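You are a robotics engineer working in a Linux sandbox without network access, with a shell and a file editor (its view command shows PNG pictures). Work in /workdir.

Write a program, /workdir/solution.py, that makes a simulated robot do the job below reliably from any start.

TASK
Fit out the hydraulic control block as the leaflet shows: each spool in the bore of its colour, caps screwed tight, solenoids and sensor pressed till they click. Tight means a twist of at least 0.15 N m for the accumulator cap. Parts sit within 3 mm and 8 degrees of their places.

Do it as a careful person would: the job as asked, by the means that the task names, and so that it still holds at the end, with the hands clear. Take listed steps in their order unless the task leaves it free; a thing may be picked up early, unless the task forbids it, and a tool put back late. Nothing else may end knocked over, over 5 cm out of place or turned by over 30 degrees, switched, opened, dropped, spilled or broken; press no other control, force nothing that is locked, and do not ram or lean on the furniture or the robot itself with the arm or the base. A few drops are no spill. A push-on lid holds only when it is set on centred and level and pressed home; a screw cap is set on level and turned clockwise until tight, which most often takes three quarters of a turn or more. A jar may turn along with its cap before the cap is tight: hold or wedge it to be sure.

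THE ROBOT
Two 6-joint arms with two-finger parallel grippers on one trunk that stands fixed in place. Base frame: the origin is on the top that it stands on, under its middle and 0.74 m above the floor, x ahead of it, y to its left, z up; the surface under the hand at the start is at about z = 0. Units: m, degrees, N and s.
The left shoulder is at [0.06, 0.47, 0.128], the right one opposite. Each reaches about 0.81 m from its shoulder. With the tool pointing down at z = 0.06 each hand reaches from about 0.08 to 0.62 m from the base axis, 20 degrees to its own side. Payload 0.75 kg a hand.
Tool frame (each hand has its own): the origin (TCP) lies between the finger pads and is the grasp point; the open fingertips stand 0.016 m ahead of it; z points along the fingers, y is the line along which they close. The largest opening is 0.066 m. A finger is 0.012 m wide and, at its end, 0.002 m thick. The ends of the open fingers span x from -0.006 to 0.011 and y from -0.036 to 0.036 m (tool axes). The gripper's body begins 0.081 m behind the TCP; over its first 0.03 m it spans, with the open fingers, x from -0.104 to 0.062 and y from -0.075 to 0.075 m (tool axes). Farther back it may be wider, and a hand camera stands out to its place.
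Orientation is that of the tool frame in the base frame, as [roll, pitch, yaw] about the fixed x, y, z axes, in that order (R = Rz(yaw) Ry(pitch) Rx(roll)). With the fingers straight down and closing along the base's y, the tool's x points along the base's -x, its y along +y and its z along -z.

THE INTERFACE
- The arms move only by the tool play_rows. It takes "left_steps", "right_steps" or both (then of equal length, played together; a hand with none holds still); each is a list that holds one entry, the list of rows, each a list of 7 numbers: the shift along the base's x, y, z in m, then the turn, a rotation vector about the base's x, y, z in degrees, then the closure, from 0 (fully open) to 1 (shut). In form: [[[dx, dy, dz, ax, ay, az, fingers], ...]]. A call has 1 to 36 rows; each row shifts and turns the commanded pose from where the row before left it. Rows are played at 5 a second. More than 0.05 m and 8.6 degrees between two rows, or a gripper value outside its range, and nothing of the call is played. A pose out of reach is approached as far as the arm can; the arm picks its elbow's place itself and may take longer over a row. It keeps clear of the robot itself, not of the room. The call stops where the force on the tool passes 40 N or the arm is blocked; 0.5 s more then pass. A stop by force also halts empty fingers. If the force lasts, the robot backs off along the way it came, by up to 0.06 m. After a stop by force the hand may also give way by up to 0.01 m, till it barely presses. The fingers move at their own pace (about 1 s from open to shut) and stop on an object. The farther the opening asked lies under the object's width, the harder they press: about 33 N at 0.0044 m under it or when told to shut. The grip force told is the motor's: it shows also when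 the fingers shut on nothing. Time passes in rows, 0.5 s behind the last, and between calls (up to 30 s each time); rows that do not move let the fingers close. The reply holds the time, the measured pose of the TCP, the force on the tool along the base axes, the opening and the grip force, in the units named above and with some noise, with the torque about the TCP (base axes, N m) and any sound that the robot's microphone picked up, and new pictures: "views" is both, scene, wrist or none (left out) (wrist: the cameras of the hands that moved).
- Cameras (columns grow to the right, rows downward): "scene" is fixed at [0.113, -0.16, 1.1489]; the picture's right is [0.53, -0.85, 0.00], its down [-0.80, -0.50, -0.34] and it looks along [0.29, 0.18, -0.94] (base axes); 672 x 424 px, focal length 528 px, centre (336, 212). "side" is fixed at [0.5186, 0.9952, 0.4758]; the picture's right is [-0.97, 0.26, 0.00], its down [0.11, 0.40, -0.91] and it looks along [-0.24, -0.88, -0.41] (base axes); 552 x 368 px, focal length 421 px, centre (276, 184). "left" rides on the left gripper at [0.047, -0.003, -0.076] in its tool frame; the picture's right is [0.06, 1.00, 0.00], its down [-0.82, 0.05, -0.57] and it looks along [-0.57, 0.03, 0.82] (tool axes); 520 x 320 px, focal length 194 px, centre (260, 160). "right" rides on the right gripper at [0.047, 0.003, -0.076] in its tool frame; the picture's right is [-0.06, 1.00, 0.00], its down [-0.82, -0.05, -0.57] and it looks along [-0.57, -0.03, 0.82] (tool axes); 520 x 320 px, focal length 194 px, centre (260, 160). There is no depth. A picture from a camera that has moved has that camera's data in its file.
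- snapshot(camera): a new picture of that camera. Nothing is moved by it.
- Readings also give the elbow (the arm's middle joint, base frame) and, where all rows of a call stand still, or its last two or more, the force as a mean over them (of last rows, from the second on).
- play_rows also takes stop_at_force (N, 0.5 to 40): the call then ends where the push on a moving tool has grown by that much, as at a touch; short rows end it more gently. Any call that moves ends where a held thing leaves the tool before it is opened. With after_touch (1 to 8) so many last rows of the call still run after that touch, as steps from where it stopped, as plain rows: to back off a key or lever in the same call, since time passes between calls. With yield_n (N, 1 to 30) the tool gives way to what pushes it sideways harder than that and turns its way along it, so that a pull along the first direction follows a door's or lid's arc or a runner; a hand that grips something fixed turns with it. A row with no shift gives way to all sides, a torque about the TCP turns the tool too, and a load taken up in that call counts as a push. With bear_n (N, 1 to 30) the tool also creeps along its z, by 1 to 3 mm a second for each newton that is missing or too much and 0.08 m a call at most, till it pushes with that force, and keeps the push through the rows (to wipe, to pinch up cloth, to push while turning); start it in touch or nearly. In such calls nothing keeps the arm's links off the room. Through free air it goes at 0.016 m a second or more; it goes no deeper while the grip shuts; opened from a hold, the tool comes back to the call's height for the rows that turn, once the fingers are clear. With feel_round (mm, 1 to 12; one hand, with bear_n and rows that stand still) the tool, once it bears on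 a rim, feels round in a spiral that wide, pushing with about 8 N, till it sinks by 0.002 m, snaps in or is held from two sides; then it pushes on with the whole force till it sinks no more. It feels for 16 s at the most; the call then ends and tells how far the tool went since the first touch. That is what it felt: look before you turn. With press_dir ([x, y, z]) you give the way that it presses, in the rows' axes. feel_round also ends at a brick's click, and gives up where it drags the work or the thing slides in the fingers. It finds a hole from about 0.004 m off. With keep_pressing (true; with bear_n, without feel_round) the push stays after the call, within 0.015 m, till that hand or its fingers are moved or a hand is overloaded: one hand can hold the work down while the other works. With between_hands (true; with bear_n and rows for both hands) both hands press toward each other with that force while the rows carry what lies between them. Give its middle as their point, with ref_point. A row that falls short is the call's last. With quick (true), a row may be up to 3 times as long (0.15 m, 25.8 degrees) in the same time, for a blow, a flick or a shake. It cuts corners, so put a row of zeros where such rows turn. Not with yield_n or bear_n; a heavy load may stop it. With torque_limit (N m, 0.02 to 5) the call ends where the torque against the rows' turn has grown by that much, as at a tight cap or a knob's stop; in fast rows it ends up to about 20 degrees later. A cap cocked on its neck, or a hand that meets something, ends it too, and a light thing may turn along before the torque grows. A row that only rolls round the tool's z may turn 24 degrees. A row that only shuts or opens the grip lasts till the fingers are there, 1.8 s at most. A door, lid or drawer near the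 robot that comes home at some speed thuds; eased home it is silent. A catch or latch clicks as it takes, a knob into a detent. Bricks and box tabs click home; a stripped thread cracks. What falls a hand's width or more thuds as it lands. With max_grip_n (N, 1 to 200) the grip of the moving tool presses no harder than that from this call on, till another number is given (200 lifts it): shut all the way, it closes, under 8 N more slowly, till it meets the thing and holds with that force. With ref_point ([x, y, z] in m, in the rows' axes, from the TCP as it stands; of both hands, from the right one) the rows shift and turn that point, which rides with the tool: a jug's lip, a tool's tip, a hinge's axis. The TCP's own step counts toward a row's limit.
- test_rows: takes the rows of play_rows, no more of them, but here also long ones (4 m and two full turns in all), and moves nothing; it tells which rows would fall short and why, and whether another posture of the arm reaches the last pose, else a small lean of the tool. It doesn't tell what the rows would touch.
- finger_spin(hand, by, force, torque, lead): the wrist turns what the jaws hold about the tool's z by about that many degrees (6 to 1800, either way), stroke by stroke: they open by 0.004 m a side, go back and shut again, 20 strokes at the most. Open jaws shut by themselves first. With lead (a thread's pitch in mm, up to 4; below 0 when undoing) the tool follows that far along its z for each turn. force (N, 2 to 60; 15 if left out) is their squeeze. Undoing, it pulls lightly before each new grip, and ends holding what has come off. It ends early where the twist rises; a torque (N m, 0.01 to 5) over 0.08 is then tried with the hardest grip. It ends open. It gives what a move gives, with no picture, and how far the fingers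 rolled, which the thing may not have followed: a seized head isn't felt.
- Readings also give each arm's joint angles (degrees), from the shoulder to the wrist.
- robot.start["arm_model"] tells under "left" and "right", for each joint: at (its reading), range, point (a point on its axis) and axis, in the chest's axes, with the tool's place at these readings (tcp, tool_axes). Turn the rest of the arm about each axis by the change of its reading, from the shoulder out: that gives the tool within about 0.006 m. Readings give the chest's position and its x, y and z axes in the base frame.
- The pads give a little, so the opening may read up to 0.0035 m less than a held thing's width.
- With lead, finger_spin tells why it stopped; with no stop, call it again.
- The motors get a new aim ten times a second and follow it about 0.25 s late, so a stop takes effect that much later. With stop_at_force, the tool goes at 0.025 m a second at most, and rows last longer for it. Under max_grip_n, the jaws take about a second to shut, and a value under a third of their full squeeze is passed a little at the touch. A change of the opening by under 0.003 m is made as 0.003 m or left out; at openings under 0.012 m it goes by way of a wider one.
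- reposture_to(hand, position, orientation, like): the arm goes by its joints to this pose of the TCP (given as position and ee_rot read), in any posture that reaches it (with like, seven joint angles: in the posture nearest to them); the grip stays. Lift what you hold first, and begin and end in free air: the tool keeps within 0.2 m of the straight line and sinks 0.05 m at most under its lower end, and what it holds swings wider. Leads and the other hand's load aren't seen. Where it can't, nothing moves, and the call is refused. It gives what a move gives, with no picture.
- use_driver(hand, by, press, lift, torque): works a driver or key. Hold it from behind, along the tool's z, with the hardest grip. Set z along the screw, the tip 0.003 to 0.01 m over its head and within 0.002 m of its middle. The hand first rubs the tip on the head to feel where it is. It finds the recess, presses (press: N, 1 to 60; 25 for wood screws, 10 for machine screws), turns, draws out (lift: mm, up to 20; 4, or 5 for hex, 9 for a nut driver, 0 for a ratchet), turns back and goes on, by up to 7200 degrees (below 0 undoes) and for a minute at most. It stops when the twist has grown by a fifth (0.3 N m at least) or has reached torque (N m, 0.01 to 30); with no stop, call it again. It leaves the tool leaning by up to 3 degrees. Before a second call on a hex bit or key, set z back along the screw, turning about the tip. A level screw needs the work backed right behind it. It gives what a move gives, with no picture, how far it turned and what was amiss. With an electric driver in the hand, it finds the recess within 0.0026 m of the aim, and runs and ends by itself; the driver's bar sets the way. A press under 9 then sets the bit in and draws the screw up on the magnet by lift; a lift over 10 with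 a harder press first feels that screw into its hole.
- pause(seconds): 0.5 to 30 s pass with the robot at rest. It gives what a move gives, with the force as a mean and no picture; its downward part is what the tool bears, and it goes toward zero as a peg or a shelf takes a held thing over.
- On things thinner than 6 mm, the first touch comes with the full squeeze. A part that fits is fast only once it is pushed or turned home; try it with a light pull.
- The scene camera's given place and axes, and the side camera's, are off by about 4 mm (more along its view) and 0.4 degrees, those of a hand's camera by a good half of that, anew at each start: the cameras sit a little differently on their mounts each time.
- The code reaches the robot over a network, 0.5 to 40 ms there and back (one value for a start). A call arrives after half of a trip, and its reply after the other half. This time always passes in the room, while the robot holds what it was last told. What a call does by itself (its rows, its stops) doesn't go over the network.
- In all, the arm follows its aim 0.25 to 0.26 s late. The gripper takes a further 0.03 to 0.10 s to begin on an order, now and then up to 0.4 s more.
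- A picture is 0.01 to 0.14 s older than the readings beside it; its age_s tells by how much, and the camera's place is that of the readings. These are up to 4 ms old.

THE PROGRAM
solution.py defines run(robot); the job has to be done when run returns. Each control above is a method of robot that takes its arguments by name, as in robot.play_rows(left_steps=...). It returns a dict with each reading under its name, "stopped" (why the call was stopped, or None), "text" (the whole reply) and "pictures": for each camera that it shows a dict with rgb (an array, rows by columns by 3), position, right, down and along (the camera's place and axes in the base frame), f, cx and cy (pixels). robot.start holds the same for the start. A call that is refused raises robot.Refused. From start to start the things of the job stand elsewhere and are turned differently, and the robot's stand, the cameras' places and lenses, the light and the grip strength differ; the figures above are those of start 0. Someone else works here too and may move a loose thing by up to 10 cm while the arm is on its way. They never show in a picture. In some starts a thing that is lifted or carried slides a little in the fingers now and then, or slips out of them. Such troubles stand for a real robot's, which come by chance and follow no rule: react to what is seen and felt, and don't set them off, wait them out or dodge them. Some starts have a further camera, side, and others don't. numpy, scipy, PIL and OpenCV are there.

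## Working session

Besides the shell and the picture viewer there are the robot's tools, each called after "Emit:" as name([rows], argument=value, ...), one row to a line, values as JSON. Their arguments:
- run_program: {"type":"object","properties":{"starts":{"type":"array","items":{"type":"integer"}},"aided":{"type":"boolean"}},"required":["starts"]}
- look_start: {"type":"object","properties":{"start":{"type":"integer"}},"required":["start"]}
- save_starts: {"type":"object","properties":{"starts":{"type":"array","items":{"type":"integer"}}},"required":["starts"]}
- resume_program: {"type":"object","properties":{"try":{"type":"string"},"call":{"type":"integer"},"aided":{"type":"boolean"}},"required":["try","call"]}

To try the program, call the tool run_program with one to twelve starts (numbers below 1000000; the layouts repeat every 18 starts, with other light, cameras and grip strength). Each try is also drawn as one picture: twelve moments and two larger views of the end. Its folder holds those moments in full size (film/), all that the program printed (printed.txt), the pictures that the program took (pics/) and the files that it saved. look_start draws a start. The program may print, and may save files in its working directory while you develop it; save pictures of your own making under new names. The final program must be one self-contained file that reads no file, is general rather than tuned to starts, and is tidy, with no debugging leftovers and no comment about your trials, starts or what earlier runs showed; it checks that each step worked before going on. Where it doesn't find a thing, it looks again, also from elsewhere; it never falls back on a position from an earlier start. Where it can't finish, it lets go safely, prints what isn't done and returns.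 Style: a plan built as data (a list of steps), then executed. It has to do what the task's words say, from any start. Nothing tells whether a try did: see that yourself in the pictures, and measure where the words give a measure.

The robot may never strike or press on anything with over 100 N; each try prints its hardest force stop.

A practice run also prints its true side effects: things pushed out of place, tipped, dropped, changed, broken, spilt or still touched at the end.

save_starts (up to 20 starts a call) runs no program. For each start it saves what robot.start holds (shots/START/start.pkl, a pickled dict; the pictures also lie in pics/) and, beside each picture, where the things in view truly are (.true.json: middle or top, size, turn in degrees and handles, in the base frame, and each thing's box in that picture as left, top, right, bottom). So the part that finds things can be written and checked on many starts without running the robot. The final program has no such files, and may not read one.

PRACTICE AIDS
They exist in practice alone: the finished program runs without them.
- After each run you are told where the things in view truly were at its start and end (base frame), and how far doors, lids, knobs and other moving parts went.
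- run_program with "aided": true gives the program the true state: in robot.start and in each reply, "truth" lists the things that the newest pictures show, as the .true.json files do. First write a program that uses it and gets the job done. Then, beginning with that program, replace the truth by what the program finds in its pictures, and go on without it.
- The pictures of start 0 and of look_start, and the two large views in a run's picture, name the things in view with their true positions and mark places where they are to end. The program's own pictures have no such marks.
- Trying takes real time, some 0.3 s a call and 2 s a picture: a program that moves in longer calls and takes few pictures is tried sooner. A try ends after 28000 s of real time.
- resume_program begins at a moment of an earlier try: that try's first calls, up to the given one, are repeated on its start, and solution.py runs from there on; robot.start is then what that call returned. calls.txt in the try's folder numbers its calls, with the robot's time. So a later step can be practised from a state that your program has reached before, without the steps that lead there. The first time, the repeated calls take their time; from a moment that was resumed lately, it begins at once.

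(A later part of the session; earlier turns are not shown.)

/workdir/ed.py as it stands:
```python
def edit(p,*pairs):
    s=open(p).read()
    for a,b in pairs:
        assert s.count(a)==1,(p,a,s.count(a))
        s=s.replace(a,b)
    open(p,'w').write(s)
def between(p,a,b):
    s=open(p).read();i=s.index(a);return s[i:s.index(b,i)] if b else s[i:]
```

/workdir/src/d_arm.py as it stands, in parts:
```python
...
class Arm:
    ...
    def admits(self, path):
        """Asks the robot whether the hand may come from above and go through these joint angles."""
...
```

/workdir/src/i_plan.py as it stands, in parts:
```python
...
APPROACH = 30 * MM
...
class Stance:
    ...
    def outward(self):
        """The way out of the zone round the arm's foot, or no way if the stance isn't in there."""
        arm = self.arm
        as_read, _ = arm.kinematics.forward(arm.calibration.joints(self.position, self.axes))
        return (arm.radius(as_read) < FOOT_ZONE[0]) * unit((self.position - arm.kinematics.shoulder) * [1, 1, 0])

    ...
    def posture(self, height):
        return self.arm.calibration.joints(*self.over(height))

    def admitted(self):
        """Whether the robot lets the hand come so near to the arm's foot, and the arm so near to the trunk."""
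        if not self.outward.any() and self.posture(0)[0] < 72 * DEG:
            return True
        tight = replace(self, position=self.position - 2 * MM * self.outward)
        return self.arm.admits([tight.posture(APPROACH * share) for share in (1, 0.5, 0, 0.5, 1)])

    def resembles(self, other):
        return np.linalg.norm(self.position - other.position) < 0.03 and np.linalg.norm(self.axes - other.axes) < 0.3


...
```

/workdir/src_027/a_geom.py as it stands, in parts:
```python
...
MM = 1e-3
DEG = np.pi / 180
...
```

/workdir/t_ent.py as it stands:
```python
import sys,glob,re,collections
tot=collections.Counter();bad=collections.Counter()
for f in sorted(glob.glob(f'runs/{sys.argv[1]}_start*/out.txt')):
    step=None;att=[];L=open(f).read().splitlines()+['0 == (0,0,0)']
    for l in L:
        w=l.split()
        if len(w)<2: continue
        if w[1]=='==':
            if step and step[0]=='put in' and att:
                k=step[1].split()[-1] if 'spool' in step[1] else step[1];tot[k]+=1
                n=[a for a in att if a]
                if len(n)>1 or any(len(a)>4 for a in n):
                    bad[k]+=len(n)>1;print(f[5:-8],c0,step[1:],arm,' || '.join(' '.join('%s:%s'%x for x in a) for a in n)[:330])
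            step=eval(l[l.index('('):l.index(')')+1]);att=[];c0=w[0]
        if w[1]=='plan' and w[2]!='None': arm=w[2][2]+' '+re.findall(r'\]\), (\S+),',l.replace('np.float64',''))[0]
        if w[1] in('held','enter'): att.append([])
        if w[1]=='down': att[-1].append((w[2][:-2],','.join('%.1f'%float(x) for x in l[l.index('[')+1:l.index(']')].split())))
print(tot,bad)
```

Emit:
run_program(starts=[73,74,75,76,77,78,79,80,83,84,85,89])

```text
start 73: the program ran to its end; ended at 2083 s after 1135 calls; force stops 0; side effects: none; picture: runs/030_start73/film.png
truly, at the start (base frame, m): valve spring middle [0.199, 0.261, 0.01], turned -90.0 degrees; red spool middle [0.511, -0.066, 0.017], turned 86.0 degrees; valve spring middle [0.594, 0.333, 0.01], turned -86.0 degrees; green spool middle [0.362, 0.507, 0.017], turned 33.0 degrees; valve spring middle [0.257, 0.132, 0.01], turned 93.0 degrees; blue spool middle [0.248, 0.187, 0.017], turned 101.0 degrees; valve spring middle [0.524, 0.105, 0.01], turned 14.0 degrees; gold spool middle [0.259, -0.029, 0.017], turned 89.0 degrees; accumulator spring middle [0.442, 0.137, 0.011], turned -146.0 degrees; accumulator piston middle [0.34, 0.138, 0.008], turned 166.0 degrees; accumulator spring middle [0.229, 0.395, 0.011], turned -60.0 degrees; accumulator piston middle [0.139, 0.269, 0.008], turned -99.0 degrees; oil strainer middle [0.512, -0.255, 0.018], turned 34.0 degrees; shift solenoid middle [0.224, 0.028, 0.014], turned -106.0 degrees; shift solenoid middle [0.419, -0.467, 0.014], turned -75.0 degrees; shift solenoid middle [0.161, -0.105, 0.014], turned 69.0 degrees
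truly, at the end (base frame, m): valve spring middle [0.407, 0.075, 0.023], turned -169.0 degrees; valve spring middle [0.407, -0.025, 0.023], turned 141.0 degrees; green spool middle [0.406, 0.025, 0.05], turned -136.0 degrees; valve spring middle [0.407, 0.025, 0.023], turned 18.0 degrees; blue spool middle [0.406, -0.026, 0.05], turned -2.0 degrees; gold spool middle [0.407, -0.075, 0.05], turned 137.0 degrees; accumulator spring middle [0.351, -0.075, 0.041], turned -47.0 degrees; accumulator piston middle [0.352, -0.075, 0.06], turned -179.0 degrees; accumulator spring middle [0.351, 0.075, 0.041], turned -102.0 degrees; accumulator piston middle [0.352, 0.075, 0.06], turned -111.0 degrees; oil strainer middle [0.353, 0.025, 0.072], turned 135.0 degrees; shift solenoid middle [0.406, -0.075, 0.095], turned -50.0 degrees; shift solenoid middle [0.406, -0.025, 0.095], turned 163.0 degrees; shift solenoid middle [0.406, 0.075, 0.095], turned -140.0 degrees; shift solenoid middle [0.406, 0.025, 0.095], turned -84.0 degrees; accumulator cap middle [0.352, -0.075, 0.079], turned -167.0 degrees
DONE

start 74: the program ran to its end; ended at 1744 s after 1230 calls; force stops 0; side effects: none; picture: runs/030_start74/film.png
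truly, at the start (base frame, m): valve spring middle [0.474, 0.115, 0.01], turned 150.0 degrees; red spool middle [0.43, -0.018, 0.017], turned -68.0 degrees; valve spring middle [0.076, 0.236, 0.01], turned 123.0 degrees; green spool middle [0.475, 0.051, 0.017], turned 11.0 degrees; valve spring middle [0.21, -0.036, 0.01], turned 35.0 degrees; blue spool middle [0.229, -0.093, 0.017], turned 138.0 degrees; valve spring middle [0.433, 0.279, 0.01], turned -96.0 degrees; gold spool middle [0.215, 0.089, 0.017], turned 48.0 degrees; accumulator spring middle [0.461, 0.171, 0.011], turned 99.0 degrees; accumulator piston middle [0.146, -0.014, 0.008], turned -143.0 degrees; accumulator spring middle [0.119, 0.08, 0.011], turned 29.0 degrees; accumulator piston middle [0.344, 0.1, 0.008], turned -158.0 degrees; oil strainer middle [0.413, -0.204, 0.018], turned 137.0 degrees; shift solenoid middle [0.58, -0.22, 0.014], turned -13.0 degrees; shift solenoid middle [0.452, -0.394, 0.014], turned 62.0 degrees; shift solenoid middle [0.356, -0.47, 0.014], turned -108.0 degrees
truly, at the end (base frame, m): valve spring middle [0.356, -0.125, 0.023], turned 17.0 degrees; red spool middle [0.356, 0.025, 0.05], turned -97.0 degrees; valve spring middle [0.356, -0.074, 0.023], turned -113.0 degrees; green spool middle [0.356, -0.025, 0.05], turned -108.0 degrees; valve spring middle [0.357, -0.025, 0.023], turned -72.0 degrees; blue spool middle [0.356, -0.075, 0.05], turned 68.0 degrees; valve spring middle [0.356, 0.025, 0.023], turned -22.0 degrees; gold spool middle [0.356, -0.125, 0.05], turned 145.0 degrees; accumulator spring middle [0.303, 0.027, 0.041], turned 132.0 degrees; accumulator piston middle [0.302, -0.125, 0.06], turned -36.0 degrees; accumulator spring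 middle [0.303, -0.125, 0.041], turned 126.0 degrees; accumulator piston middle [0.303, 0.025, 0.06], turned -128.0 degrees; oil strainer middle [0.413, -0.204, 0.018], turned 137.0 degrees; shift solenoid middle [0.356, -0.075, 0.095], turned -64.0 degrees; shift solenoid middle [0.356, 0.025, 0.095], turned -58.0 degrees; shift solenoid middle [0.136, -0.05, 0.014], turned 120.0 degrees
EXC

start 75: the program ran to its end; ended at 1854 s after 1292 calls; force stops 0; side effects: none; picture: runs/030_start75/film.png
truly, at the start (base frame, m): valve spring middle [0.482, 0.318, 0.01], turned -109.0 degrees; red spool middle [0.527, 0.383, 0.017], turned -179.0 degrees; valve spring middle [0.079, 0.278, 0.01], turned 145.0 degrees; green spool middle [0.272, 0.273, 0.017], turned 162.0 degrees; valve spring middle [0.176, 0.066, 0.01], turned -119.0 degrees; blue spool middle [0.245, 0.165, 0.017], turned 138.0 degrees; valve spring middle [0.481, 0.224, 0.01], turned -61.0 degrees; gold spool middle [0.521, 0.313, 0.017], turned -64.0 degrees; accumulator spring middle [0.223, 0.316, 0.011], turned 26.0 degrees; accumulator piston middle [0.191, 0.166, 0.008], turned 30.0 degrees; accumulator spring middle [0.491, 0.489, 0.011], turned -114.0 degrees; accumulator piston middle [0.255, 0.433, 0.008], turned 25.0 degrees; oil strainer middle [0.505, 0.185, 0.018], turned 68.0 degrees; shift solenoid middle [0.497, 0.0, 0.014], turned -117.0 degrees; shift solenoid middle [0.171, -0.093, 0.014], turned 52.0 degrees; shift solenoid middle [0.476, -0.219, 0.014], turned 75.0 degrees
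truly, at the end (base frame, m): valve spring middle [0.406, 0.126, 0.023], turned -129.0 degrees; red spool middle [0.407, 0.175, 0.05], turned -125.0 degrees; valve spring middle [0.406, 0.025, 0.023], turned -123.0 degrees; green spool middle [0.407, 0.125, 0.05], turned 131.0 degrees; valve spring middle [0.406, 0.176, 0.023], turned -95.0 degrees; blue spool middle [0.406, 0.075, 0.05], turned -105.0 degrees; valve spring middle [0.406, 0.076, 0.023], turned 1.0 degrees; gold spool middle [0.407, 0.025, 0.05], turned 62.0 degrees; accumulator spring middle [0.351, 0.176, 0.041], turned 17.0 degrees; accumulator piston middle [0.353, 0.175, 0.06], turned 50.0 degrees; accumulator spring middle [0.352, 0.025, 0.041], turned -82.0 degrees; accumulator piston middle [0.352, 0.025, 0.06], turned 73.0 degrees; oil strainer middle [0.353, 0.125, 0.072], turned -17.0 degrees; shift solenoid middle [0.407, 0.075, 0.095], turned 26.0 degrees; shift solenoid middle [0.407, 0.175, 0.095], turned 29.0 degrees; shift solenoid middle [0.407, 0.025, 0.095], turned -116.0 degrees
DONE

start 76: the program ran to its end; ended at 2023 s after 1848 calls; force stops 0; side effects: none; picture: runs/030_start76/film.png
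truly, at the start (base frame, m): valve spring middle [0.497, 0.352, 0.01], turned 37.0 degrees; red spool middle [0.31, 0.1, 0.017], turned 180.0 degrees; valve spring middle [0.222, 0.429, 0.01], turned -93.0 degrees; green spool middle [0.483, 0.12, 0.017], turned -80.0 degrees; valve spring middle [0.465, 0.064, 0.01], turned 88.0 degrees; blue spool middle [0.13, 0.203, 0.017], turned 176.0 degrees; valve spring middle [0.144, -0.11, 0.01], turned -8.0 degrees; gold spool middle [0.1, 0.251, 0.017], turned 80.0 degrees; accumulator spring middle [0.331, 0.379, 0.011], turned 160.0 degrees; accumulator piston middle [0.386, 0.422, 0.008], turned -170.0 degrees; accumulator spring middle [0.175, 0.082, 0.011], turned -86.0 degrees; accumulator piston middle [0.208, 0.024, 0.008], turned 81.0 degrees; oil strainer middle [0.177, -0.18, 0.018], turned 3.0 degrees; shift solenoid middle [0.217, -0.105, 0.014], turned -83.0 degrees; shift solenoid middle [0.451, -0.162, 0.014], turned 9.0 degrees; shift solenoid middle [0.287, -0.191, 0.014], turned 128.0 degrees
truly, at the end (base frame, m): valve spring middle [0.356, -0.075, 0.023], turned -44.0 degrees; valve spring middle [0.356, 0.026, 0.023], turned 146.0 degrees; green spool middle [0.357, -0.025, 0.05], turned -91.0 degrees; valve spring middle [0.357, -0.125, 0.023], turned 93.0 degrees; blue spool middle [0.357, -0.075, 0.05], turned -162.0 degrees; valve spring middle [0.356, -0.025, 0.023], turned 142.0 degrees; gold spool middle [0.357, -0.124, 0.05], turned -12.0 degrees; accumulator spring middle [0.304, 0.025, 0.041], turned 68.0 degrees; accumulator piston middle [0.303, -0.125, 0.06], turned 93.0 degrees; accumulator spring middle [0.304, -0.123, 0.041], turned 45.0 degrees; accumulator piston middle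 [0.302, 0.025, 0.06], turned 51.0 degrees; oil strainer middle [0.303, -0.025, 0.072], turned 51.0 degrees; shift solenoid middle [0.357, -0.075, 0.095], turned -43.0 degrees; shift solenoid middle [0.357, -0.025, 0.095], turned -39.0 degrees; shift solenoid middle [0.357, -0.125, 0.095], turned -100.0 degrees; shift solenoid middle [0.357, 0.025, 0.095], turned -54.0 degrees
DONE

start 77: the program ran to its end; ended at 1889 s after 1469 calls; force stops 0; side effects: none; picture: runs/030_start77/film.png
truly, at the start (base frame, m): valve spring middle [0.454, 0.299, 0.01], turned -19.0 degrees; red spool middle [0.113, 0.36, 0.017], turned 19.0 degrees; valve spring middle [0.04, 0.302, 0.01], turned -157.0 degrees; green spool middle [0.392, 0.354, 0.017], turned -82.0 degrees; valve spring middle [0.079, 0.174, 0.01], turned 32.0 degrees; blue spool middle [0.113, 0.205, 0.017], turned 10.0 degrees; valve spring middle [0.152, 0.072, 0.01], turned 140.0 degrees; gold spool middle [0.176, 0.124, 0.017], turned -128.0 degrees; accumulator spring middle [0.432, 0.379, 0.011], turned -122.0 degrees; accumulator piston middle [0.174, 0.019, 0.008], turned -96.0 degrees; accumulator spring middle [0.134, 0.275, 0.011], turned -159.0 degrees; accumulator piston middle [0.443, 0.147, 0.008], turned -50.0 degrees; oil strainer middle [0.444, -0.231, 0.018], turned -37.0 degrees; shift solenoid middle [0.162, -0.217, 0.018], turned -150.0 degrees; shift solenoid middle [0.266, -0.37, 0.018], turned -100.0 degrees; shift solenoid middle [0.157, -0.168, 0.014], turned -136.0 degrees
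truly, at the end (base frame, m): red spool middle [0.306, 0.125, 0.05], turned 28.0 degrees; valve spring middle [0.306, 0.125, 0.023], turned 142.0 degrees; valve spring middle [0.306, -0.024, 0.023], turned 53.0 degrees; blue spool middle [0.307, 0.025, 0.05], turned 43.0 degrees; valve spring middle [0.307, 0.075, 0.023], turned 97.0 degrees; gold spool middle [0.306, -0.025, 0.05], turned 21.0 degrees; accumulator spring middle [0.252, -0.024, 0.041], turned -90.0 degrees; accumulator piston middle [0.252, -0.025, 0.06], turned -30.0 degrees; accumulator spring middle [0.252, 0.125, 0.041], turned -149.0 degrees; accumulator piston middle [0.253, 0.125, 0.06], turned -46.0 degrees; oil strainer middle [0.252, 0.075, 0.072], turned -138.0 degrees; shift solenoid middle [0.306, 0.075, 0.095], turned -1.0 degrees; shift solenoid middle [0.306, 0.125, 0.095], turned -95.0 degrees; shift solenoid middle [0.306, 0.025, 0.095], turned -74.0 degrees; shift solenoid middle [0.306, -0.025, 0.095], turned 35.0 degrees; accumulator cap middle [0.252, -0.025, 0.08], turned -153.0 degrees
DONE

start 78: the program ran to its end; ended at 2360 s after 1572 calls; force stops 0; side effects: none; picture: runs/030_start78/film.png
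truly, at the start (base frame, m): valve spring middle [0.468, 0.416, 0.01], turned 159.0 degrees; red spool middle [0.336, 0.438, 0.017], turned 155.0 degrees; valve spring middle [0.503, 0.339, 0.01], turned -158.0 degrees; green spool middle [0.394, 0.504, 0.017], turned 171.0 degrees; valve spring middle [0.298, 0.432, 0.01], turned -179.0 degrees; blue spool middle [0.238, 0.458, 0.017], turned 137.0 degrees; valve spring middle [0.23, -0.027, 0.01], turned 43.0 degrees; gold spool middle [0.551, 0.238, 0.017], turned -23.0 degrees; accumulator spring middle [0.5, 0.233, 0.011], turned -11.0 degrees; accumulator piston middle [0.573, 0.009, 0.008], turned -67.0 degrees; accumulator spring middle [0.223, 0.337, 0.011], turned -165.0 degrees; accumulator piston middle [0.225, 0.176, 0.008], turned 140.0 degrees; oil strainer middle [0.559, -0.314, 0.018], turned 16.0 degrees; shift solenoid middle [0.469, -0.03, 0.014], turned 86.0 degrees; shift solenoid middle [0.526, -0.125, 0.014], turned -46.0 degrees; shift solenoid middle [0.316, -0.432, 0.014], turned -59.0 degrees
truly, at the end (base frame, m): valve spring middle [0.406, -0.074, 0.023], turned -98.0 degrees; red spool middle [0.407, 0.075, 0.05], turned -172.0 degrees; valve spring middle [0.407, 0.024, 0.023], turned 60.0 degrees; green spool middle [0.407, 0.025, 0.05], turned -13.0 degrees; valve spring middle [0.407, 0.075, 0.023], turned -135.0 degrees; blue spool middle [0.407, -0.025, 0.05], turned -67.0 degrees; valve spring middle [0.407, -0.026, 0.023], turned 132.0 degrees; gold spool middle [0.407, -0.075, 0.05], turned -118.0 degrees; accumulator spring middle [0.352, 0.076, 0.041], turned -53.0 degrees; accumulator piston middle [0.353, -0.075, 0.06], turned -171.0 degrees; accumulator spring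 middle [0.351, -0.074, 0.041], turned -45.0 degrees; accumulator piston middle [0.353, 0.075, 0.06], turned 157.0 degrees; oil strainer middle [0.353, 0.025, 0.072], turned 110.0 degrees; shift solenoid middle [0.407, -0.075, 0.095], turned -156.0 degrees; shift solenoid middle [0.407, 0.025, 0.095], turned 159.0 degrees; shift solenoid middle [0.407, 0.075, 0.095], turned -152.0 degrees
Trying again, because the sensor didn't go into its bore.
DONE

start 79: the program ran to its end; ended at 1758 s after 1024 calls; force stops 0; side effects: none; picture: runs/030_start79/film.png
truly, at the start (base frame, m): valve spring middle [0.36, 0.499, 0.01], turned 127.0 degrees; red spool middle [0.375, 0.275, 0.017], turned -155.0 degrees; valve spring middle [0.268, 0.608, 0.01], turned -85.0 degrees; green spool middle [0.315, 0.458, 0.017], turned 116.0 degrees; valve spring middle [0.1, 0.307, 0.01], turned -167.0 degrees; blue spool middle [0.328, 0.239, 0.017], turned 69.0 degrees; valve spring middle [0.129, 0.233, 0.01], turned 30.0 degrees; gold spool middle [0.34, 0.277, 0.017], turned 165.0 degrees; accumulator spring middle [0.055, 0.14, 0.011], turned -120.0 degrees; accumulator piston middle [0.056, 0.223, 0.008], turned -13.0 degrees; accumulator spring middle [0.366, 0.385, 0.011], turned 108.0 degrees; accumulator piston middle [0.277, 0.283, 0.012], turned 100.0 degrees; oil strainer middle [0.08, 0.012, 0.018], turned 123.0 degrees; shift solenoid middle [0.393, -0.237, 0.014], turned 7.0 degrees; shift solenoid middle [0.438, -0.053, 0.014], turned -155.0 degrees; shift solenoid middle [0.23, -0.306, 0.014], turned -20.0 degrees
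truly, at the end (base frame, m): valve spring middle [0.257, 0.175, 0.023], turned 59.0 degrees; red spool middle [0.256, 0.225, 0.05], turned -120.0 degrees; valve spring middle [0.257, 0.226, 0.023], turned -174.0 degrees; green spool middle [0.256, 0.175, 0.05], turned 70.0 degrees; valve spring middle [0.257, 0.126, 0.023], turned 120.0 degrees; blue spool middle [0.257, 0.125, 0.05], turned 38.0 degrees; valve spring middle [0.257, 0.076, 0.023], turned -126.0 degrees; gold spool middle [0.257, 0.075, 0.05], turned 152.0 degrees; accumulator spring middle [0.203, 0.076, 0.041], turned -53.0 degrees; accumulator piston middle [0.203, 0.075, 0.06], turned -115.0 degrees; accumulator spring middle [0.202, 0.226, 0.041], turned 96.0 degrees; oil strainer middle [0.203, 0.175, 0.072], turned -147.0 degrees; shift solenoid middle [0.257, 0.175, 0.095], turned -53.0 degrees; shift solenoid middle [0.257, 0.075, 0.095], turned -41.0 degrees; shift solenoid middle [0.257, 0.125, 0.095], turned -81.0 degrees; shift solenoid middle [0.256, 0.225, 0.095], turned -9.0 degrees
DONE

start 80: the program ran to its end; ended at 2358 s after 1600 calls; force stops 0; side effects: none; picture: runs/030_start80/film.png
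truly, at the start (base frame, m): valve spring middle [0.357, 0.34, 0.01], turned -83.0 degrees; red spool middle [0.231, -0.138, 0.017], turned 28.0 degrees; valve spring middle [0.424, 0.332, 0.01], turned 23.0 degrees; green spool middle [0.487, 0.054, 0.017], turned -138.0 degrees; valve spring middle [0.117, 0.078, 0.01], turned 15.0 degrees; blue spool middle [0.375, 0.385, 0.017], turned -84.0 degrees; valve spring middle [0.529, -0.027, 0.01], turned 40.0 degrees; gold spool middle [0.532, 0.033, 0.017], turned -166.0 degrees; accumulator spring middle [0.527, 0.2, 0.011], turned 59.0 degrees; accumulator piston middle [0.264, -0.032, 0.008], turned 11.0 degrees; accumulator spring middle [0.094, 0.129, 0.011], turned 120.0 degrees; accumulator piston middle [0.481, 0.011, 0.008], turned 16.0 degrees; oil strainer middle [0.213, 0.066, 0.018], turned -61.0 degrees; shift solenoid middle [0.348, -0.523, 0.014], turned 146.0 degrees; shift solenoid middle [0.301, -0.241, 0.014], turned -36.0 degrees; shift solenoid middle [0.256, -0.415, 0.014], turned -94.0 degrees
truly, at the end (base frame, m): valve spring middle [0.407, -0.176, 0.023], turned -157.0 degrees; red spool middle [0.406, -0.025, 0.05], turned -108.0 degrees; valve spring middle [0.407, -0.025, 0.023], turned 123.0 degrees; green spool middle [0.406, -0.075, 0.05], turned -101.0 degrees; valve spring middle [0.407, -0.076, 0.023], turned -16.0 degrees; blue spool middle [0.407, -0.125, 0.05], turned 166.0 degrees; valve spring middle [0.407, -0.124, 0.023], turned 106.0 degrees; gold spool middle [0.406, -0.175, 0.05], turned -104.0 degrees; accumulator spring middle [0.351, -0.024, 0.041], turned 48.0 degrees; accumulator piston middle [0.352, -0.025, 0.06], turned -109.0 degrees; accumulator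 spring middle [0.352, -0.175, 0.041], turned 174.0 degrees; accumulator piston middle [0.352, -0.175, 0.06], turned 16.0 degrees; oil strainer middle [0.352, -0.075, 0.072], turned -20.0 degrees; shift solenoid middle [0.407, -0.175, 0.095], turned -54.0 degrees; shift solenoid middle [0.407, -0.125, 0.095], turned -43.0 degrees; shift solenoid middle [0.407, -0.075, 0.095], turned -62.0 degrees
Trying again, because the right arm was stopped in row 6 (right hand): the held thing left the tool; the commanded pose is now the measured one.
DONE

start 83: the program ran to its end; ended at 2389 s after 1799 calls; force stops 0; side effects: none; picture: runs/030_start83/film.png
truly, at the start (base frame, m): valve spring middle [0.316, 0.494, 0.01], turned 71.0 degrees; red spool middle [0.223, 0.152, 0.017], turned -139.0 degrees; valve spring middle [0.506, 0.106, 0.01], turned -158.0 degrees; green spool middle [0.189, 0.22, 0.017], turned 128.0 degrees; valve spring middle [0.113, 0.286, 0.01], turned -179.0 degrees; blue spool middle [0.472, 0.23, 0.017], turned -175.0 degrees; valve spring middle [0.24, 0.453, 0.01], turned 162.0 degrees; gold spool middle [0.245, 0.038, 0.017], turned 48.0 degrees; accumulator spring middle [0.546, 0.246, 0.011], turned 155.0 degrees; accumulator piston middle [0.554, 0.326, 0.008], turned -29.0 degrees; accumulator spring middle [0.236, 0.1, 0.011], turned -52.0 degrees; accumulator piston middle [0.505, 0.369, 0.008], turned 131.0 degrees; oil strainer middle [0.565, -0.22, 0.018], turned -35.0 degrees; shift solenoid middle [0.195, 0.029, 0.014], turned 87.0 degrees; shift solenoid middle [0.11, -0.186, 0.014], turned 135.0 degrees; shift solenoid middle [0.582, -0.305, 0.014], turned -147.0 degrees
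truly, at the end (base frame, m): valve spring middle [0.406, -0.075, 0.023], turned -111.0 degrees; green spool middle [0.406, 0.025, 0.05], turned -99.0 degrees; valve spring middle [0.406, 0.025, 0.023], turned -48.0 degrees; blue spool middle [0.407, -0.025, 0.05], turned -63.0 degrees; accumulator spring middle [0.351, -0.074, 0.041], turned 162.0 degrees; accumulator piston middle [0.352, -0.075, 0.06], turned 13.0 degrees; accumulator piston middle [0.353, 0.075, 0.06], turned 115.0 degrees; oil strainer middle [0.352, 0.025, 0.072], turned 122.0 degrees; shift solenoid middle [0.406, -0.025, 0.095], turned -63.0 degrees; shift solenoid middle [0.407, 0.025, 0.095], turned 13.0 degrees; shift solenoid middle [0.406, -0.075, 0.095], turned 78.0 degrees; shift solenoid middle [0.407, 0.075, 0.095], turned 38.0 degrees; accumulator cap middle [0.352, -0.075, 0.08], turned 70.0 degrees; accumulator cap middle [0.353, 0.075, 0.079], turned -13.0 degrees; temperature sensor middle [0.352, -0.025, 0.083], turned -170.0 degrees; small spares bin middle [0.703, -0.45, 0.038], turned -89.0 degrees
Trying again, because the left arm was stopped in row 8 (left hand): the held thing left the tool; the commanded pose is now the measured one.
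Trying again, because the left arm was stopped in row 6 (left hand): the held thing left the tool; the commanded pose is now the measured one.
Trying again, because the right arm was stopped in row 5 (right hand): the held thing left the tool; the commanded pose is now the measured one.
Trying again, because the left arm was stopped in row 5 (left hand): the held thing left the tool; the commanded pose is now the measured one.
DONE

start 84: the program ran to its end; ended at 2187 s after 1855 calls; force stops 0; side effects: none; picture: runs/030_start84/film.png
truly, at the start (base frame, m): valve spring middle [0.081, 0.017, 0.01], turned -15.0 degrees; red spool middle [0.422, 0.147, 0.017], turned -62.0 degrees; valve spring middle [0.441, 0.39, 0.01], turned 97.0 degrees; green spool middle [0.467, 0.069, 0.017], turned 128.0 degrees; valve spring middle [0.431, 0.087, 0.01], turned 146.0 degrees; blue spool middle [0.247, -0.139, 0.017], turned 113.0 degrees; valve spring middle [0.215, 0.391, 0.01], turned 58.0 degrees; gold spool middle [0.471, 0.022, 0.017], turned 155.0 degrees; accumulator spring middle [0.48, 0.202, 0.011], turned 96.0 degrees; accumulator piston middle [0.124, 0.089, 0.008], turned 162.0 degrees; accumulator spring middle [0.439, -0.018, 0.011], turned 36.0 degrees; accumulator piston middle [0.477, 0.302, 0.008], turned 126.0 degrees; oil strainer middle [0.454, -0.068, 0.018], turned 143.0 degrees; shift solenoid middle [0.169, -0.076, 0.014], turned -65.0 degrees; shift solenoid middle [0.453, -0.172, 0.014], turned -92.0 degrees; shift solenoid middle [0.345, -0.468, 0.014], turned 14.0 degrees
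truly, at the end (base frame, m): valve spring middle [0.357, -0.075, 0.023], turned -18.0 degrees; red spool middle [0.357, 0.025, 0.05], turned -172.0 degrees; valve spring middle [0.356, 0.025, 0.023], turned 145.0 degrees; green spool middle [0.357, -0.025, 0.05], turned -139.0 degrees; valve spring middle [0.357, -0.126, 0.023], turned 52.0 degrees; blue spool middle [0.356, -0.075, 0.05], turned -48.0 degrees; valve spring middle [0.356, -0.026, 0.023], turned -107.0 degrees; gold spool middle [0.357, -0.125, 0.05], turned -119.0 degrees; accumulator spring middle [0.301, 0.025, 0.041], turned 48.0 degrees; accumulator piston middle [0.303, -0.125, 0.06], turned -108.0 degrees; accumulator spring middle [0.301, -0.125, 0.041], turned 168.0 degrees; accumulator piston middle [0.303, 0.025, 0.06], turned 26.0 degrees; oil strainer middle [0.302, -0.025, 0.072], turned -176.0 degrees; shift solenoid middle [0.357, -0.025, 0.095], turned -47.0 degrees; shift solenoid middle [0.357, 0.025, 0.095], turned -56.0 degrees; shift solenoid middle [0.356, -0.125, 0.095], turned -9.0 degrees
DONE

start 85: the program ran to its end; ended at 1588 s after 1183 calls; force stops 0; side effects: none; picture: runs/030_start85/film.png
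truly, at the start (base frame, m): valve spring middle [0.126, 0.193, 0.01], turned 110.0 degrees; red spool middle [0.189, 0.187, 0.017], turned -136.0 degrees; valve spring middle [0.513, 0.357, 0.01], turned -154.0 degrees; green spool middle [0.218, 0.27, 0.017], turned 7.0 degrees; valve spring middle [0.278, 0.21, 0.01], turned -92.0 degrees; blue spool middle [0.184, 0.42, 0.017], turned -20.0 degrees; valve spring middle [0.267, 0.254, 0.01], turned 25.0 degrees; gold spool middle [0.223, 0.439, 0.017], turned -117.0 degrees; accumulator spring middle [0.502, 0.292, 0.011], turned -160.0 degrees; accumulator piston middle [0.492, 0.226, 0.008], turned 163.0 degrees; accumulator spring middle [0.268, 0.149, 0.011], turned 177.0 degrees; accumulator piston middle [0.303, 0.56, 0.008], turned -14.0 degrees; oil strainer middle [0.53, -0.33, 0.018], turned -164.0 degrees; shift solenoid middle [0.507, 0.168, 0.014], turned 0.0 degrees; shift solenoid middle [0.567, -0.145, 0.014], turned -5.0 degrees; shift solenoid middle [0.216, 0.023, 0.014], turned 175.0 degrees
truly, at the end (base frame, m): valve spring middle [0.407, 0.175, 0.023], turned 112.0 degrees; red spool middle [0.407, 0.175, 0.05], turned -101.0 degrees; valve spring middle [0.406, 0.126, 0.023], turned 172.0 degrees; green spool middle [0.407, 0.125, 0.05], turned 6.0 degrees; valve spring middle [0.407, 0.026, 0.023], turned -147.0 degrees; blue spool middle [0.406, 0.075, 0.05], turned -141.0 degrees; valve spring middle [0.406, 0.076, 0.023], turned -50.0 degrees; gold spool middle [0.407, 0.025, 0.05], turned 81.0 degrees; accumulator spring middle [0.353, 0.175, 0.041], turned -162.0 degrees; accumulator piston middle [0.353, 0.025, 0.06], turned -140.0 degrees; accumulator spring middle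 [0.352, 0.026, 0.041], turned -66.0 degrees; accumulator piston middle [0.353, 0.175, 0.06], turned -86.0 degrees; oil strainer middle [0.53, -0.33, 0.018], turned -164.0 degrees; shift solenoid middle [0.406, 0.175, 0.095], turned -67.0 degrees; shift solenoid middle [0.407, 0.075, 0.095], turned -107.0 degrees; shift solenoid middle [0.406, 0.125, 0.095], turned -154.0 degrees
EXC

start 89: the program ran to its end; ended at 2268 s after 1360 calls; force stops 0; side effects: none; picture: runs/030_start89/film.png
truly, at the start (base frame, m): valve spring middle [0.284, 0.133, 0.01], turned 65.0 degrees; red spool middle [0.244, -0.017, 0.017], turned 66.0 degrees; valve spring middle [0.405, 0.513, 0.01], turned -121.0 degrees; green spool middle [0.372, 0.137, 0.017], turned -32.0 degrees; valve spring middle [0.549, -0.005, 0.01], turned -167.0 degrees; blue spool middle [0.555, 0.065, 0.017], turned -152.0 degrees; valve spring middle [0.51, 0.066, 0.01], turned 135.0 degrees; gold spool middle [0.171, 0.232, 0.017], turned 31.0 degrees; accumulator spring middle [0.22, 0.203, 0.011], turned -168.0 degrees; accumulator piston middle [0.18, 0.277, 0.008], turned -136.0 degrees; accumulator spring middle [0.494, 0.227, 0.011], turned 10.0 degrees; accumulator piston middle [0.56, 0.228, 0.008], turned 3.0 degrees; oil strainer middle [0.225, -0.184, 0.018], turned 121.0 degrees; shift solenoid middle [0.488, -0.267, 0.014], turned -162.0 degrees; shift solenoid middle [0.473, -0.359, 0.014], turned -14.0 degrees; shift solenoid middle [0.533, -0.193, 0.014], turned 166.0 degrees
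truly, at the end (base frame, m): valve spring middle [0.407, 0.025, 0.023], turned 33.0 degrees; red spool middle [0.406, 0.076, 0.05], turned 42.0 degrees; gold spool middle [0.407, -0.075, 0.05], turned -113.0 degrees; accumulator spring middle [0.351, 0.075, 0.041], turned -159.0 degrees; accumulator piston middle [0.353, 0.075, 0.06], turned -127.0 degrees; accumulator spring middle [0.351, -0.073, 0.041], turned -179.0 degrees; oil strainer middle [0.353, 0.025, 0.072], turned -117.0 degrees; shift solenoid middle [0.407, 0.075, 0.095], turned -173.0 degrees; shift solenoid middle [0.407, -0.075, 0.095], turned 160.0 degrees; shift solenoid middle [0.407, 0.025, 0.095], turned 169.0 degrees; shift solenoid middle [0.407, -0.025, 0.095], turned 136.0 degrees; accumulator cap middle [0.353, 0.075, 0.08], turned 8.0 degrees; accumulator cap middle [0.353, -0.075, 0.08], turned 80.0 degrees; temperature sensor middle [0.353, -0.025, 0.083], turned 84.0 degrees; small spares bin middle [0.703, -0.45, 0.038], turned -89.0 degrees; small spares bin middle [0.703, -0.57, 0.038], turned -91.0 degrees
Trying again, because the sensor didn't go into its bore.
Trying again, because the right arm was stopped in row 31 (right hand): the held thing left the tool; the commanded pose is now the measured one.
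DONE
```

```bash
cd /workdir; for s in 74 85; do tail -32 runs/030_start$s/out.txt | cut -c1-220; echo; done
```

```text
1146   enter 0.0 0.0
1152    down 7.0 [-1.04  0.05 -6.93]
1156   truth True []
1156 == ('press home', 'solenoid', 'blue') t1664 real3109
1162      ! play_rows {'heard': 'snap'}
1162   press 10 right -0.0 [-0.03  0.48 -0.05] [5.2, 7.2, 16.4]
1163 == ('put in', 'solenoid', 'gold') t1683 real3132
1190   plan ('right', 'solenoid', array([ 354., -471.,   14.]), -180.0, np.float64(10.0), array([ 0.14, -0.06,  0.01]))
1195    found solenoid [ 355. -471.   14.] z-0.01 s0.58
1220   plan ('right', 'solenoid', array([ 355., -471.,   14.]), -180.0, np.float64(9.8), array([ 0.14, -0.06,  0.01]))
1223   grip: polish [-0.04 -0.06 -0.26] miss [ 1.82  0.55 -0.46]
1230                     ~~~~~~~~~~~^^^^^^^^^^^^^^^^^^^^^^^^^^^^^^^^^^^^^^^^^^^^^^^^^^^^^^^^^
  File "solution.py", line 1535, in best_stance
    if room > least and (best is None or stance.cost < best.cost) and stance.admitted():
                                                                      ~~~~~~~~~~~~~~~^^
  File "solution.py", line 1484, in admitted
    return self.arm.admits([tight.posture(APPROACH * share) for share in (1, 0.5, 0, 0.5, 1)])
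           ~~~~~~~~~~~~~~~^^^^^^^^^^^^^^^^^^^^^^^^^^^^^^^^^^^^^^^^^^^^^^^^^^^^^^^^^^^^^^^^^^^^
  File "solution.py", line 664, in admits
    command, above = self.command, self.raised(path[0], 0.2)[-1]
                                   ~~~~~~~~~~~^^^^^^^^^^^^^^
  File "solution.py", line 728, in raised
    position, axes = self.calibration.tool(q)
                     ~~~~~~~~~~~~~~~~~~~~~^^^
  File "solution.py", line 295, in tool
    return self.chain(joints)[2:]
           ~~~~~~~~~~^^^^^^^^
  File "solution.py", line 291, in chain
    *points, axes = self.kinematics.chain(joints + self.errors[:6])
                                          ~~~~~~~^~~~~~~~~~~~~~~~~
TypeError: unsupported operand type(s) for +: 'NoneType' and 'float'


1108    miss [-0.03  0.78 -0.26]
1112   held [ 1.32  0.   12.48] -52.0 -> [ 0.77  0.   13.33] -51.4 
1112   enter 0.0 0.0
1118    down 7.0 [-0.89 -0.02 -7.47]
1122   truth True []
1122 == ('press home', 'solenoid', 'blue') t1560 real2815
1127   press 10 left 10.0 [-0.47  1.47 -0.07] [-5.1, 6.3, 5.3]
1128      ! play_rows {'heard': 'snap'}
1128   press 15 left 10.0 [-0.46  1.11 -1.49] [-0.4, 0.2, 14.3]
1129 == ('put in', 'solenoid', 'gold') t1582 real2843
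1183 tion.py", line 1638, in by_rest
    put = best_stance(take.arm, take.held, rest, solids)
  File "solution.py", line 1535, in best_stance
    if room > least and (best is None or stance.cost < best.cost) and stance.admitted():
                                                                      ~~~~~~~~~~~~~~~^^
  File "solution.py", line 1484, in admitted
    return self.arm.admits([tight.posture(APPROACH * share) for share in (1, 0.5, 0, 0.5, 1)])
           ~~~~~~~~~~~~~~~^^^^^^^^^^^^^^^^^^^^^^^^^^^^^^^^^^^^^^^^^^^^^^^^^^^^^^^^^^^^^^^^^^^^
  File "solution.py", line 664, in admits
    command, above = self.command, self.raised(path[0], 0.2)[-1]
                                   ~~~~~~~~~~~^^^^^^^^^^^^^^
  File "solution.py", line 728, in raised
    position, axes = self.calibration.tool(q)
                     ~~~~~~~~~~~~~~~~~~~~~^^^
  File "solution.py", line 295, in tool
    return self.chain(joints)[2:]
           ~~~~~~~~~~^^^^^^^^
  File "solution.py", line 291, in chain
    *points, axes = self.kinematics.chain(joints + self.errors[:6])
                                          ~~~~~~~^~~~~~~~~~~~~~~~~
TypeError: unsupported operand type(s) for +: 'NoneType' and 'float'
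```

```bash
cd /workdir; python3 - <<'E'
from ed import *
old=between('src/i_plan.py','    def admitted(self):','    def resembles(')
new='''    def admitted(self):
        """Whether the arm reaches all the way in, and the robot lets it come so near to its foot and to the trunk."""
        tight = replace(self, position=self.position - 2 * MM * self.outward)
        path = [tight.posture(APPROACH * share) for share in (1, 0.5, 0, 0.5, 1)]
        if any(q is None for q in path):
            return False
        return (path[2][0] < 72 * DEG and not self.outward.any()) or self.arm.admits(path)

'''
edit('src/i_plan.py',(old,new))
E
python3 t_ent.py 030 | cut -c1-330; grep -c snap runs/030_start*/out.txt | tr '\n' ' '; grep -h twist runs/030_start*/out.txt | cut -c1-70 | paste - - - | head -20
```

```text
030_start73 577 ('red spool', 'red') l -20.0 5:2.0,0.6,-0.3 5:2.5,0.0,-0.2 5:2.0,1.4,-0.3 || 5:0.3,0.2,-2.3 5:-0.0,0.1,-2.8 5:-0.3,0.1,-7.3 11:-0.3,-0.0,-8.1 11:0.0,0.3,-10.5
030_start73 647 ('green spool', 'green') l -20.0 5:1.2,1.9,2.5 5:2.0,2.3,-0.1 5:3.2,2.0,-0.3 || 5:0.1,-0.2,-2.2 5:0.2,-0.1,-4.1 11:0.2,0.1,-9.4
030_start73 819 ('solenoid', 'green') r -30.0 7:-0.6,0.2,-2.7 7:-0.5,0.1,-3.2 7:-0.4,0.2,-3.2 || 7:-0.2,-0.3,-6.3
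030_start73 897 ('solenoid', 'gold') r -60.0 7:-0.4,0.5,-3.3 7:-0.3,0.6,-3.1 7:-0.3,0.2,-5.1 || 7:1.1,0.5,-3.1 7:0.6,0.8,-3.5 7:-0.0,0.8,-3.9 || 7:-0.3,0.9,-4.0 7:-0.8,0.1,-8.2
030_start73 984 ('sensor', 'sensor') r -45.0 5:0.9,1.8,0.3 5:1.6,1.2,-2.2 5:1.7,1.1,-2.1 || 5:1.1,-0.3,-2.4 5:0.6,-0.3,-5.8 13:0.7,-0.3,-11.7
030_start74 617 ('valve spring', 'blue') l -30.0 5:0.5,-1.7,-1.0 5:0.5,-1.9,-0.8 5:0.3,-1.6,-0.9 || 5:1.1,-0.3,-1.7 5:0.6,-1.4,-1.7 5:0.4,-1.7,-1.7 || 5:0.5,-2.2,-0.8 5:0.2,-2.7,-0.8 5:0.1,-3.5,-0.7 || 5:0.3,0.4,-2.3 5:-0.1,-0.5,-4.7 8:0.3,-0.6,-7.3
030_start74 704 ('red spool', 'red') l -20.0 5:-0.4,-0.3,-0.9 5:-0.3,-0.6,-2.4 5:-0.5,-0.7,-2.5 || 5:-0.3,-0.3,-2.8 5:0.1,-0.7,-1.5 5:-0.1,-0.7,-2.4 || 5:-0.5,0.3,-3.2 5:-0.6,0.6,-6.9 11:-0.7,0.7,-10.4
030_start76 845 ('red spool', 'red') l -20.0 5:-0.7,-1.0,-1.5 5:-0.7,-1.3,-1.9 5:-0.7,-1.4,-2.1 || 5:-0.4,0.0,-3.9 11:-1.1,-0.5,-9.4
030_start76 1024 ('solenoid', 'red') r -45.0 7:-0.3,0.5,-2.6 7:-0.3,0.5,-2.6 7:-0.4,0.5,-2.7 || 7:-0.8,0.4,-6.1
030_start76 1598 ('sensor', 'sensor') l -52.0 5:-0.1,-0.6,-2.5 5:0.4,-1.1,-2.6 5:0.2,-0.5,-8.1 13:0.3,-0.8,-9.8 13:0.4,-0.8,-11.9
030_start77 454 ('valve spring', 'red') l -30.0 7:2.0,-0.9,-0.7 7:2.1,-0.9,-0.7 7:2.1,-0.9,-0.8 || 7:0.5,0.1,-2.0 7:-0.2,0.8,-9.0
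030_start77 943 ('solenoid', 'green') l -52.0 7:1.6,-0.1,-1.5 7:1.5,-0.2,-1.4 7:1.5,-0.3,-1.2 || 7:-1.3,-0.1,-7.6
030_start78 623 ('gold spool', 'gold') l -30.0 5:-0.8,-0.4,-2.3 5:-1.3,-0.7,-2.5 5:-1.3,-0.5,-2.7 || 5:-0.9,-0.5,-1.4 5:-1.3,-0.7,-0.6 5:-0.9,-0.9,-1.0 || 5:1.3,-2.3,0.5 5:1.4,-2.6,0.5 5:1.3,-3.1,0.4 || 5:-1.5,0.3,-2.3 5:-1.7,0.2,-5.3 11:-1.6,0.2,-7.9 11:-1.5,0.2,-11.4
030_start78 806 ('solenoid', 'green') r -60.0 7:0.3,0.9,-0.7 7:0.8,1.3,-0.7 7:1.3,1.9,-1.1 || 7:-0.5,0.6,-3.2 7:-0.8,0.4,-3.5 7:-1.0,0.6,-3.6 || 7:1.5,0.3,-1.2 7:2.1,0.7,-1.3 7:2.6,1.1,-1.3 || 7:-1.6,0.1,-6.6
030_start78 1285 ('sensor', 'sensor') r -60.0 5:0.5,0.5,0.0 5:0.9,1.3,0.1 5:1.7,2.2,0.1 || 5:-0.3,0.5,-1.5 5:0.2,0.6,-5.0 13:0.5,0.5,-7.2 13:0.7,0.6,-7.3 13:1.0,0.8,-7.3 || 5:0.8,1.0,-1.2 5:0.9,1.2,-1.6 5:2.2,1.4,-1.5 || 5:-1.0,0.5,0.1 5:0.3,0.6,-0.9 5:1.3,0.5,-6.5 13:1.6,0.7,-6.6 13:1.8,0.9,-6.8 13:1.9,0.9,-6.7 || 5:0.4,-0.9,-1
030_start80 622 ('valve spring', 'red') l -20.0 5:2.1,0.4,-0.5 5:2.3,0.4,-0.3 5:2.7,-0.4,-0.4 || 5:-0.2,-0.6,0.9 5:-0.3,0.2,-7.0 8:-0.4,0.4,-5.0 8:-0.3,0.6,-8.5
030_start80 667 ('valve spring', 'green') r -38.0 5:0.2,0.1,-0.9 5:0.2,0.1,-1.0 5:-0.0,-0.0,-1.0 || 5:0.0,-0.2,-0.4 5:-0.8,-0.5,-7.0 8:-0.7,-0.7,-7.8
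030_start80 845 ('green spool', 'green') l -30.0 5:0.9,2.1,-0.2 5:1.2,2.5,-0.6 5:2.0,1.8,-0.3 || 5:0.7,-0.3,-0.7 5:0.1,-0.5,-1.3 5:-0.1,-0.3,-1.7 || 5:1.0,-0.6,-0.5 5:0.6,-0.8,-0.9 5:0.4,-0.8,-1.1 || 5:0.2,2.2,0.5 5:0.0,2.7,0.4 5:1.0,2.1,0.1 || 5:-0.3,-0.2,-2.2 5:-0.6,-0.4,-6.0 11:-0.6,-0.2,-11.0
030_start80 972 ('gold spool', 'gold') r -45.0 5:1.3,0.3,0.2 5:1.4,0.7,-0.3 5:1.6,1.4,-0.6 || 5:0.9,0.7,-0.4 5:0.8,0.6,-0.4 5:0.7,0.6,-0.5 || 5:-0.7,1.0,-0.9 5:-0.8,0.5,-1.4 5:-0.8,0.1,-1.8 || 5:2.2,-0.2,-0.3 5:2.2,-0.1,-0.2 5:2.3,-0.2,-0.1 || 5:1.5,1.7,-0.2 5:1.5,1.8,-0.2 5:1.6,2.3,-0.2 || 5:0.3,-0.6,-1.2 5:-0.5,-0.6,-2.0 5:-1.
030_start80 1048 ('solenoid', 'red') r -45.0 7:-0.8,-1.0,-2.9 7:-0.9,-0.9,-3.0 7:-1.4,-0.8,-3.2 || 7:-0.2,0.0,-3.7 7:-0.5,0.1,-3.9 7:-1.0,-0.1,-4.4 || 7:-0.1,0.8,-3.0 7:-0.1,0.8,-3.0 7:-1.0,1.0,-3.8 || 7:1.7,-1.5,-2.6 7:1.8,-1.2,-2.6 7:2.1,-0.7,-2.5 || 7:1.6,0.9,-2.6 7:1.7,1.0,-2.6 7:1.7,1.2,-2.5 || 7:-1.9,-0.3,-5.4
030_start83 647 ('blue spool', 'blue') l -20.0 5:-0.3,1.9,2.7 5:-0.2,1.7,2.7 5:-0.2,1.6,2.8 || 5:0.5,-0.9,3.3 5:0.2,-0.7,3.2 5:0.4,-1.2,3.2 || 5:-0.3,-1.5,3.4 5:-0.4,-1.3,3.4 5:-0.2,-2.0,3.2 || 5:-0.8,2.3,1.8 5:-0.8,3.2,1.0 5:-1.2,4.0,-6.5 11:-1.1,4.0,-8.1 11:-1.1,4.0,-11.1
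030_start83 1552 ('solenoid', 'gold') r -60.0 7:-0.0,0.1,-3.0 7:-0.4,0.3,-3.2 7:-0.5,0.3,-3.2 || 7:-0.9,-0.8,-6.3
030_start84 885 ('red spool', 'red') l -10.0 5:0.6,-0.2,-2.1 5:0.6,-0.7,-0.4 5:-0.1,-0.6,-2.7 || 5:0.3,0.4,-2.1 5:-0.7,0.2,-2.4 5:-0.8,-0.2,-8.3 11:-0.4,-0.4,-10.8
030_start84 927 ('green spool', 'green') l -20.0 5:1.4,-0.9,-0.4 5:0.7,-0.9,-1.6 5:-0.6,-1.4,-1.8 || 5:-0.3,-0.1,-2.5 5:-0.2,-0.2,-5.6 11:-0.1,-0.2,-7.9 11:-0.1,-0.4,-9.5
030_start84 1016 ('gold spool', 'gold') r -30.0 5:-0.1,0.1,-0.9 5:-0.1,0.2,-1.1 5:-0.3,0.2,-1.3 || 5:0.1,0.4,-1.4 5:0.1,0.4,-1.4 5:0.2,0.5,-1.4 || 5:-2.0,0.1,-3.1 5:-1.7,0.4,-2.5 5:-2.8,-0.1,-7.6 11:-3.2,-0.6,-12.2
030_start89 598 ('blue spool', 'blue') l -30.0 5:-0.9,-0.1,-2.3 5:-1.0,-0.1,-2.5 5:-1.1,-0.2,-2.4 || 5:-1.2,-0.2,-2.8 5:-1.7,-0.3,-7.0 11:-1.5,-0.0,-8.0 11:-1.5,-0.1,-12.8
030_start89 639 ('gold spool', 'gold') r -45.0 5:-1.0,1.1,0.5 5:-1.2,1.1,0.5 5:-1.4,0.9,-0.1 || 5:-0.2,0.7,0.0 5:-0.2,0.7,-0.2 5:-0.9,-0.2,-5.8 11:-0.8,-0.2,-8.1 11:-0.8,-0.1,-11.6
030_start89 962 ('sensor', 'sensor') r -45.0 5:0.6,0.2,0.2 5:1.4,0.6,0.1 5:1.9,0.8,-0.1 || 5:0.7,-0.1,0.7 5:1.1,-0.0,0.7 5:1.6,0.5,0.5 || 5:1.9,-0.3,0.6 5:2.2,-0.2,0.4 5:2.8,0.0,0.6 || 5:-1.1,1.6,0.8 5:-1.0,1.8,0.6 5:-0.9,1.9,0.5 || 5:0.1,-0.9,0.7 5:0.3,-0.9,0.7 5:0.8,-0.7,0.6 || 5:0.8,1.8,0.7 5:1.8,2.1,0.7 5:2.9,2.5,0.6 || 5:0.
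Counter({'valve spring': 48, 'spool': 48, 'solenoid': 48, 'accumulator spring': 24, 'piston': 24, 'cap': 24, 'sensor': 12, 'strainer': 10}) Counter({'spool': 13, 'solenoid': 7, 'valve spring': 4, 'sensor': 3})
runs/030_start73/out.txt:5 runs/030_start74/out.txt:3 runs/030_start75/out.txt:5 runs/030_start76/out.txt:5 runs/030_start77/out.txt:5 runs/030_start78/out.txt:5 runs/030_start79/out.txt:5 runs/030_start80/out.txt:5 runs/030_start83/out.txt:5 runs/030_start84/out.txt:5 runs/030_start85/out.txt:3 runs/030_start89/out.txt:5  337     twist [0.2  0.16 0.23 0.26]	 399     twist [0.28 0.27]	 361     twist [0.29 0.15 0.19 0.27]
 474     twist [0.31 0.31]	 315     twist [0.27 0.31]	 382     twist [0.22 0.33]
 468     twist [0.29 0.3 ]	 533     twist [0.16 0.27 0.3 ]	 393     twist [0.25 0.28]
 451     twist [0.26 0.31]	 311     twist [0.18 0.25 0.29]	 400     twist [0.3  0.31]
 285     twist [0.34 0.35]	 343     twist [0.26 0.3 ]	 537     twist [0.26 0.26]
 619     twist [0.31 0.29]	 277     twist [0.27 0.26]	 334     twist [0.22 0.3 ]
 465     twist [0.3  0.34]	 531     twist [0.28 0.18 0.12 0.23]	 323     twist [0.28 0.3 ]
 387     twist [0.18 0.17 0.23 0.29]	 295     twist [0.27 0.3 ]	 372     twist [0.31 0.28]
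```

```bash
cd /workdir; grep -n "TROUBLE\|NOT THERE\|NO HOLD\|truth False\|plan None" runs/030_start*/out.txt | cut -c10-170
```

```text
start74/out.txt:187: 776   truth False []
start75/out.txt:223: 940   NOT THERE
start78/out.txt:251:1062   NO HOLD 0.0408
start78/out.txt:385:1448 TROUBLE the sensor didn't go into its bore
start80/out.txt:88: 552 TROUBLE the right arm was stopped in row 6 (right hand): the held thing left the tool; the commanded pose is now the measured one
start83/out.txt:213: 786 TROUBLE the left arm was stopped in row 8 (left hand): the held thing left the tool; the commanded pose is now the measured one
start83/out.txt:226: 956 TROUBLE the left arm was stopped in row 6 (left hand): the held thing left the tool; the commanded pose is now the measured one
start83/out.txt:248:1050 TROUBLE the right arm was stopped in row 5 (right hand): the held thing left the tool; the commanded pose is now the measured one
start83/out.txt:261:1201 TROUBLE the left arm was stopped in row 5 (left hand): the held thing left the tool; the commanded pose is now the measured one
start83/out.txt:302:1561   plan None
start84/out.txt:127: 693   truth False []
start84/out.txt:193: 967   truth False []
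start85/out.txt:151: 556   truth False []
start89/out.txt:348:1195 TROUBLE the sensor didn't go into its bore
start89/out.txt:350:1198 TROUBLE the right arm was stopped in row 31 (right hand): the held thing left the tool; the commanded pose is now the measured one
```

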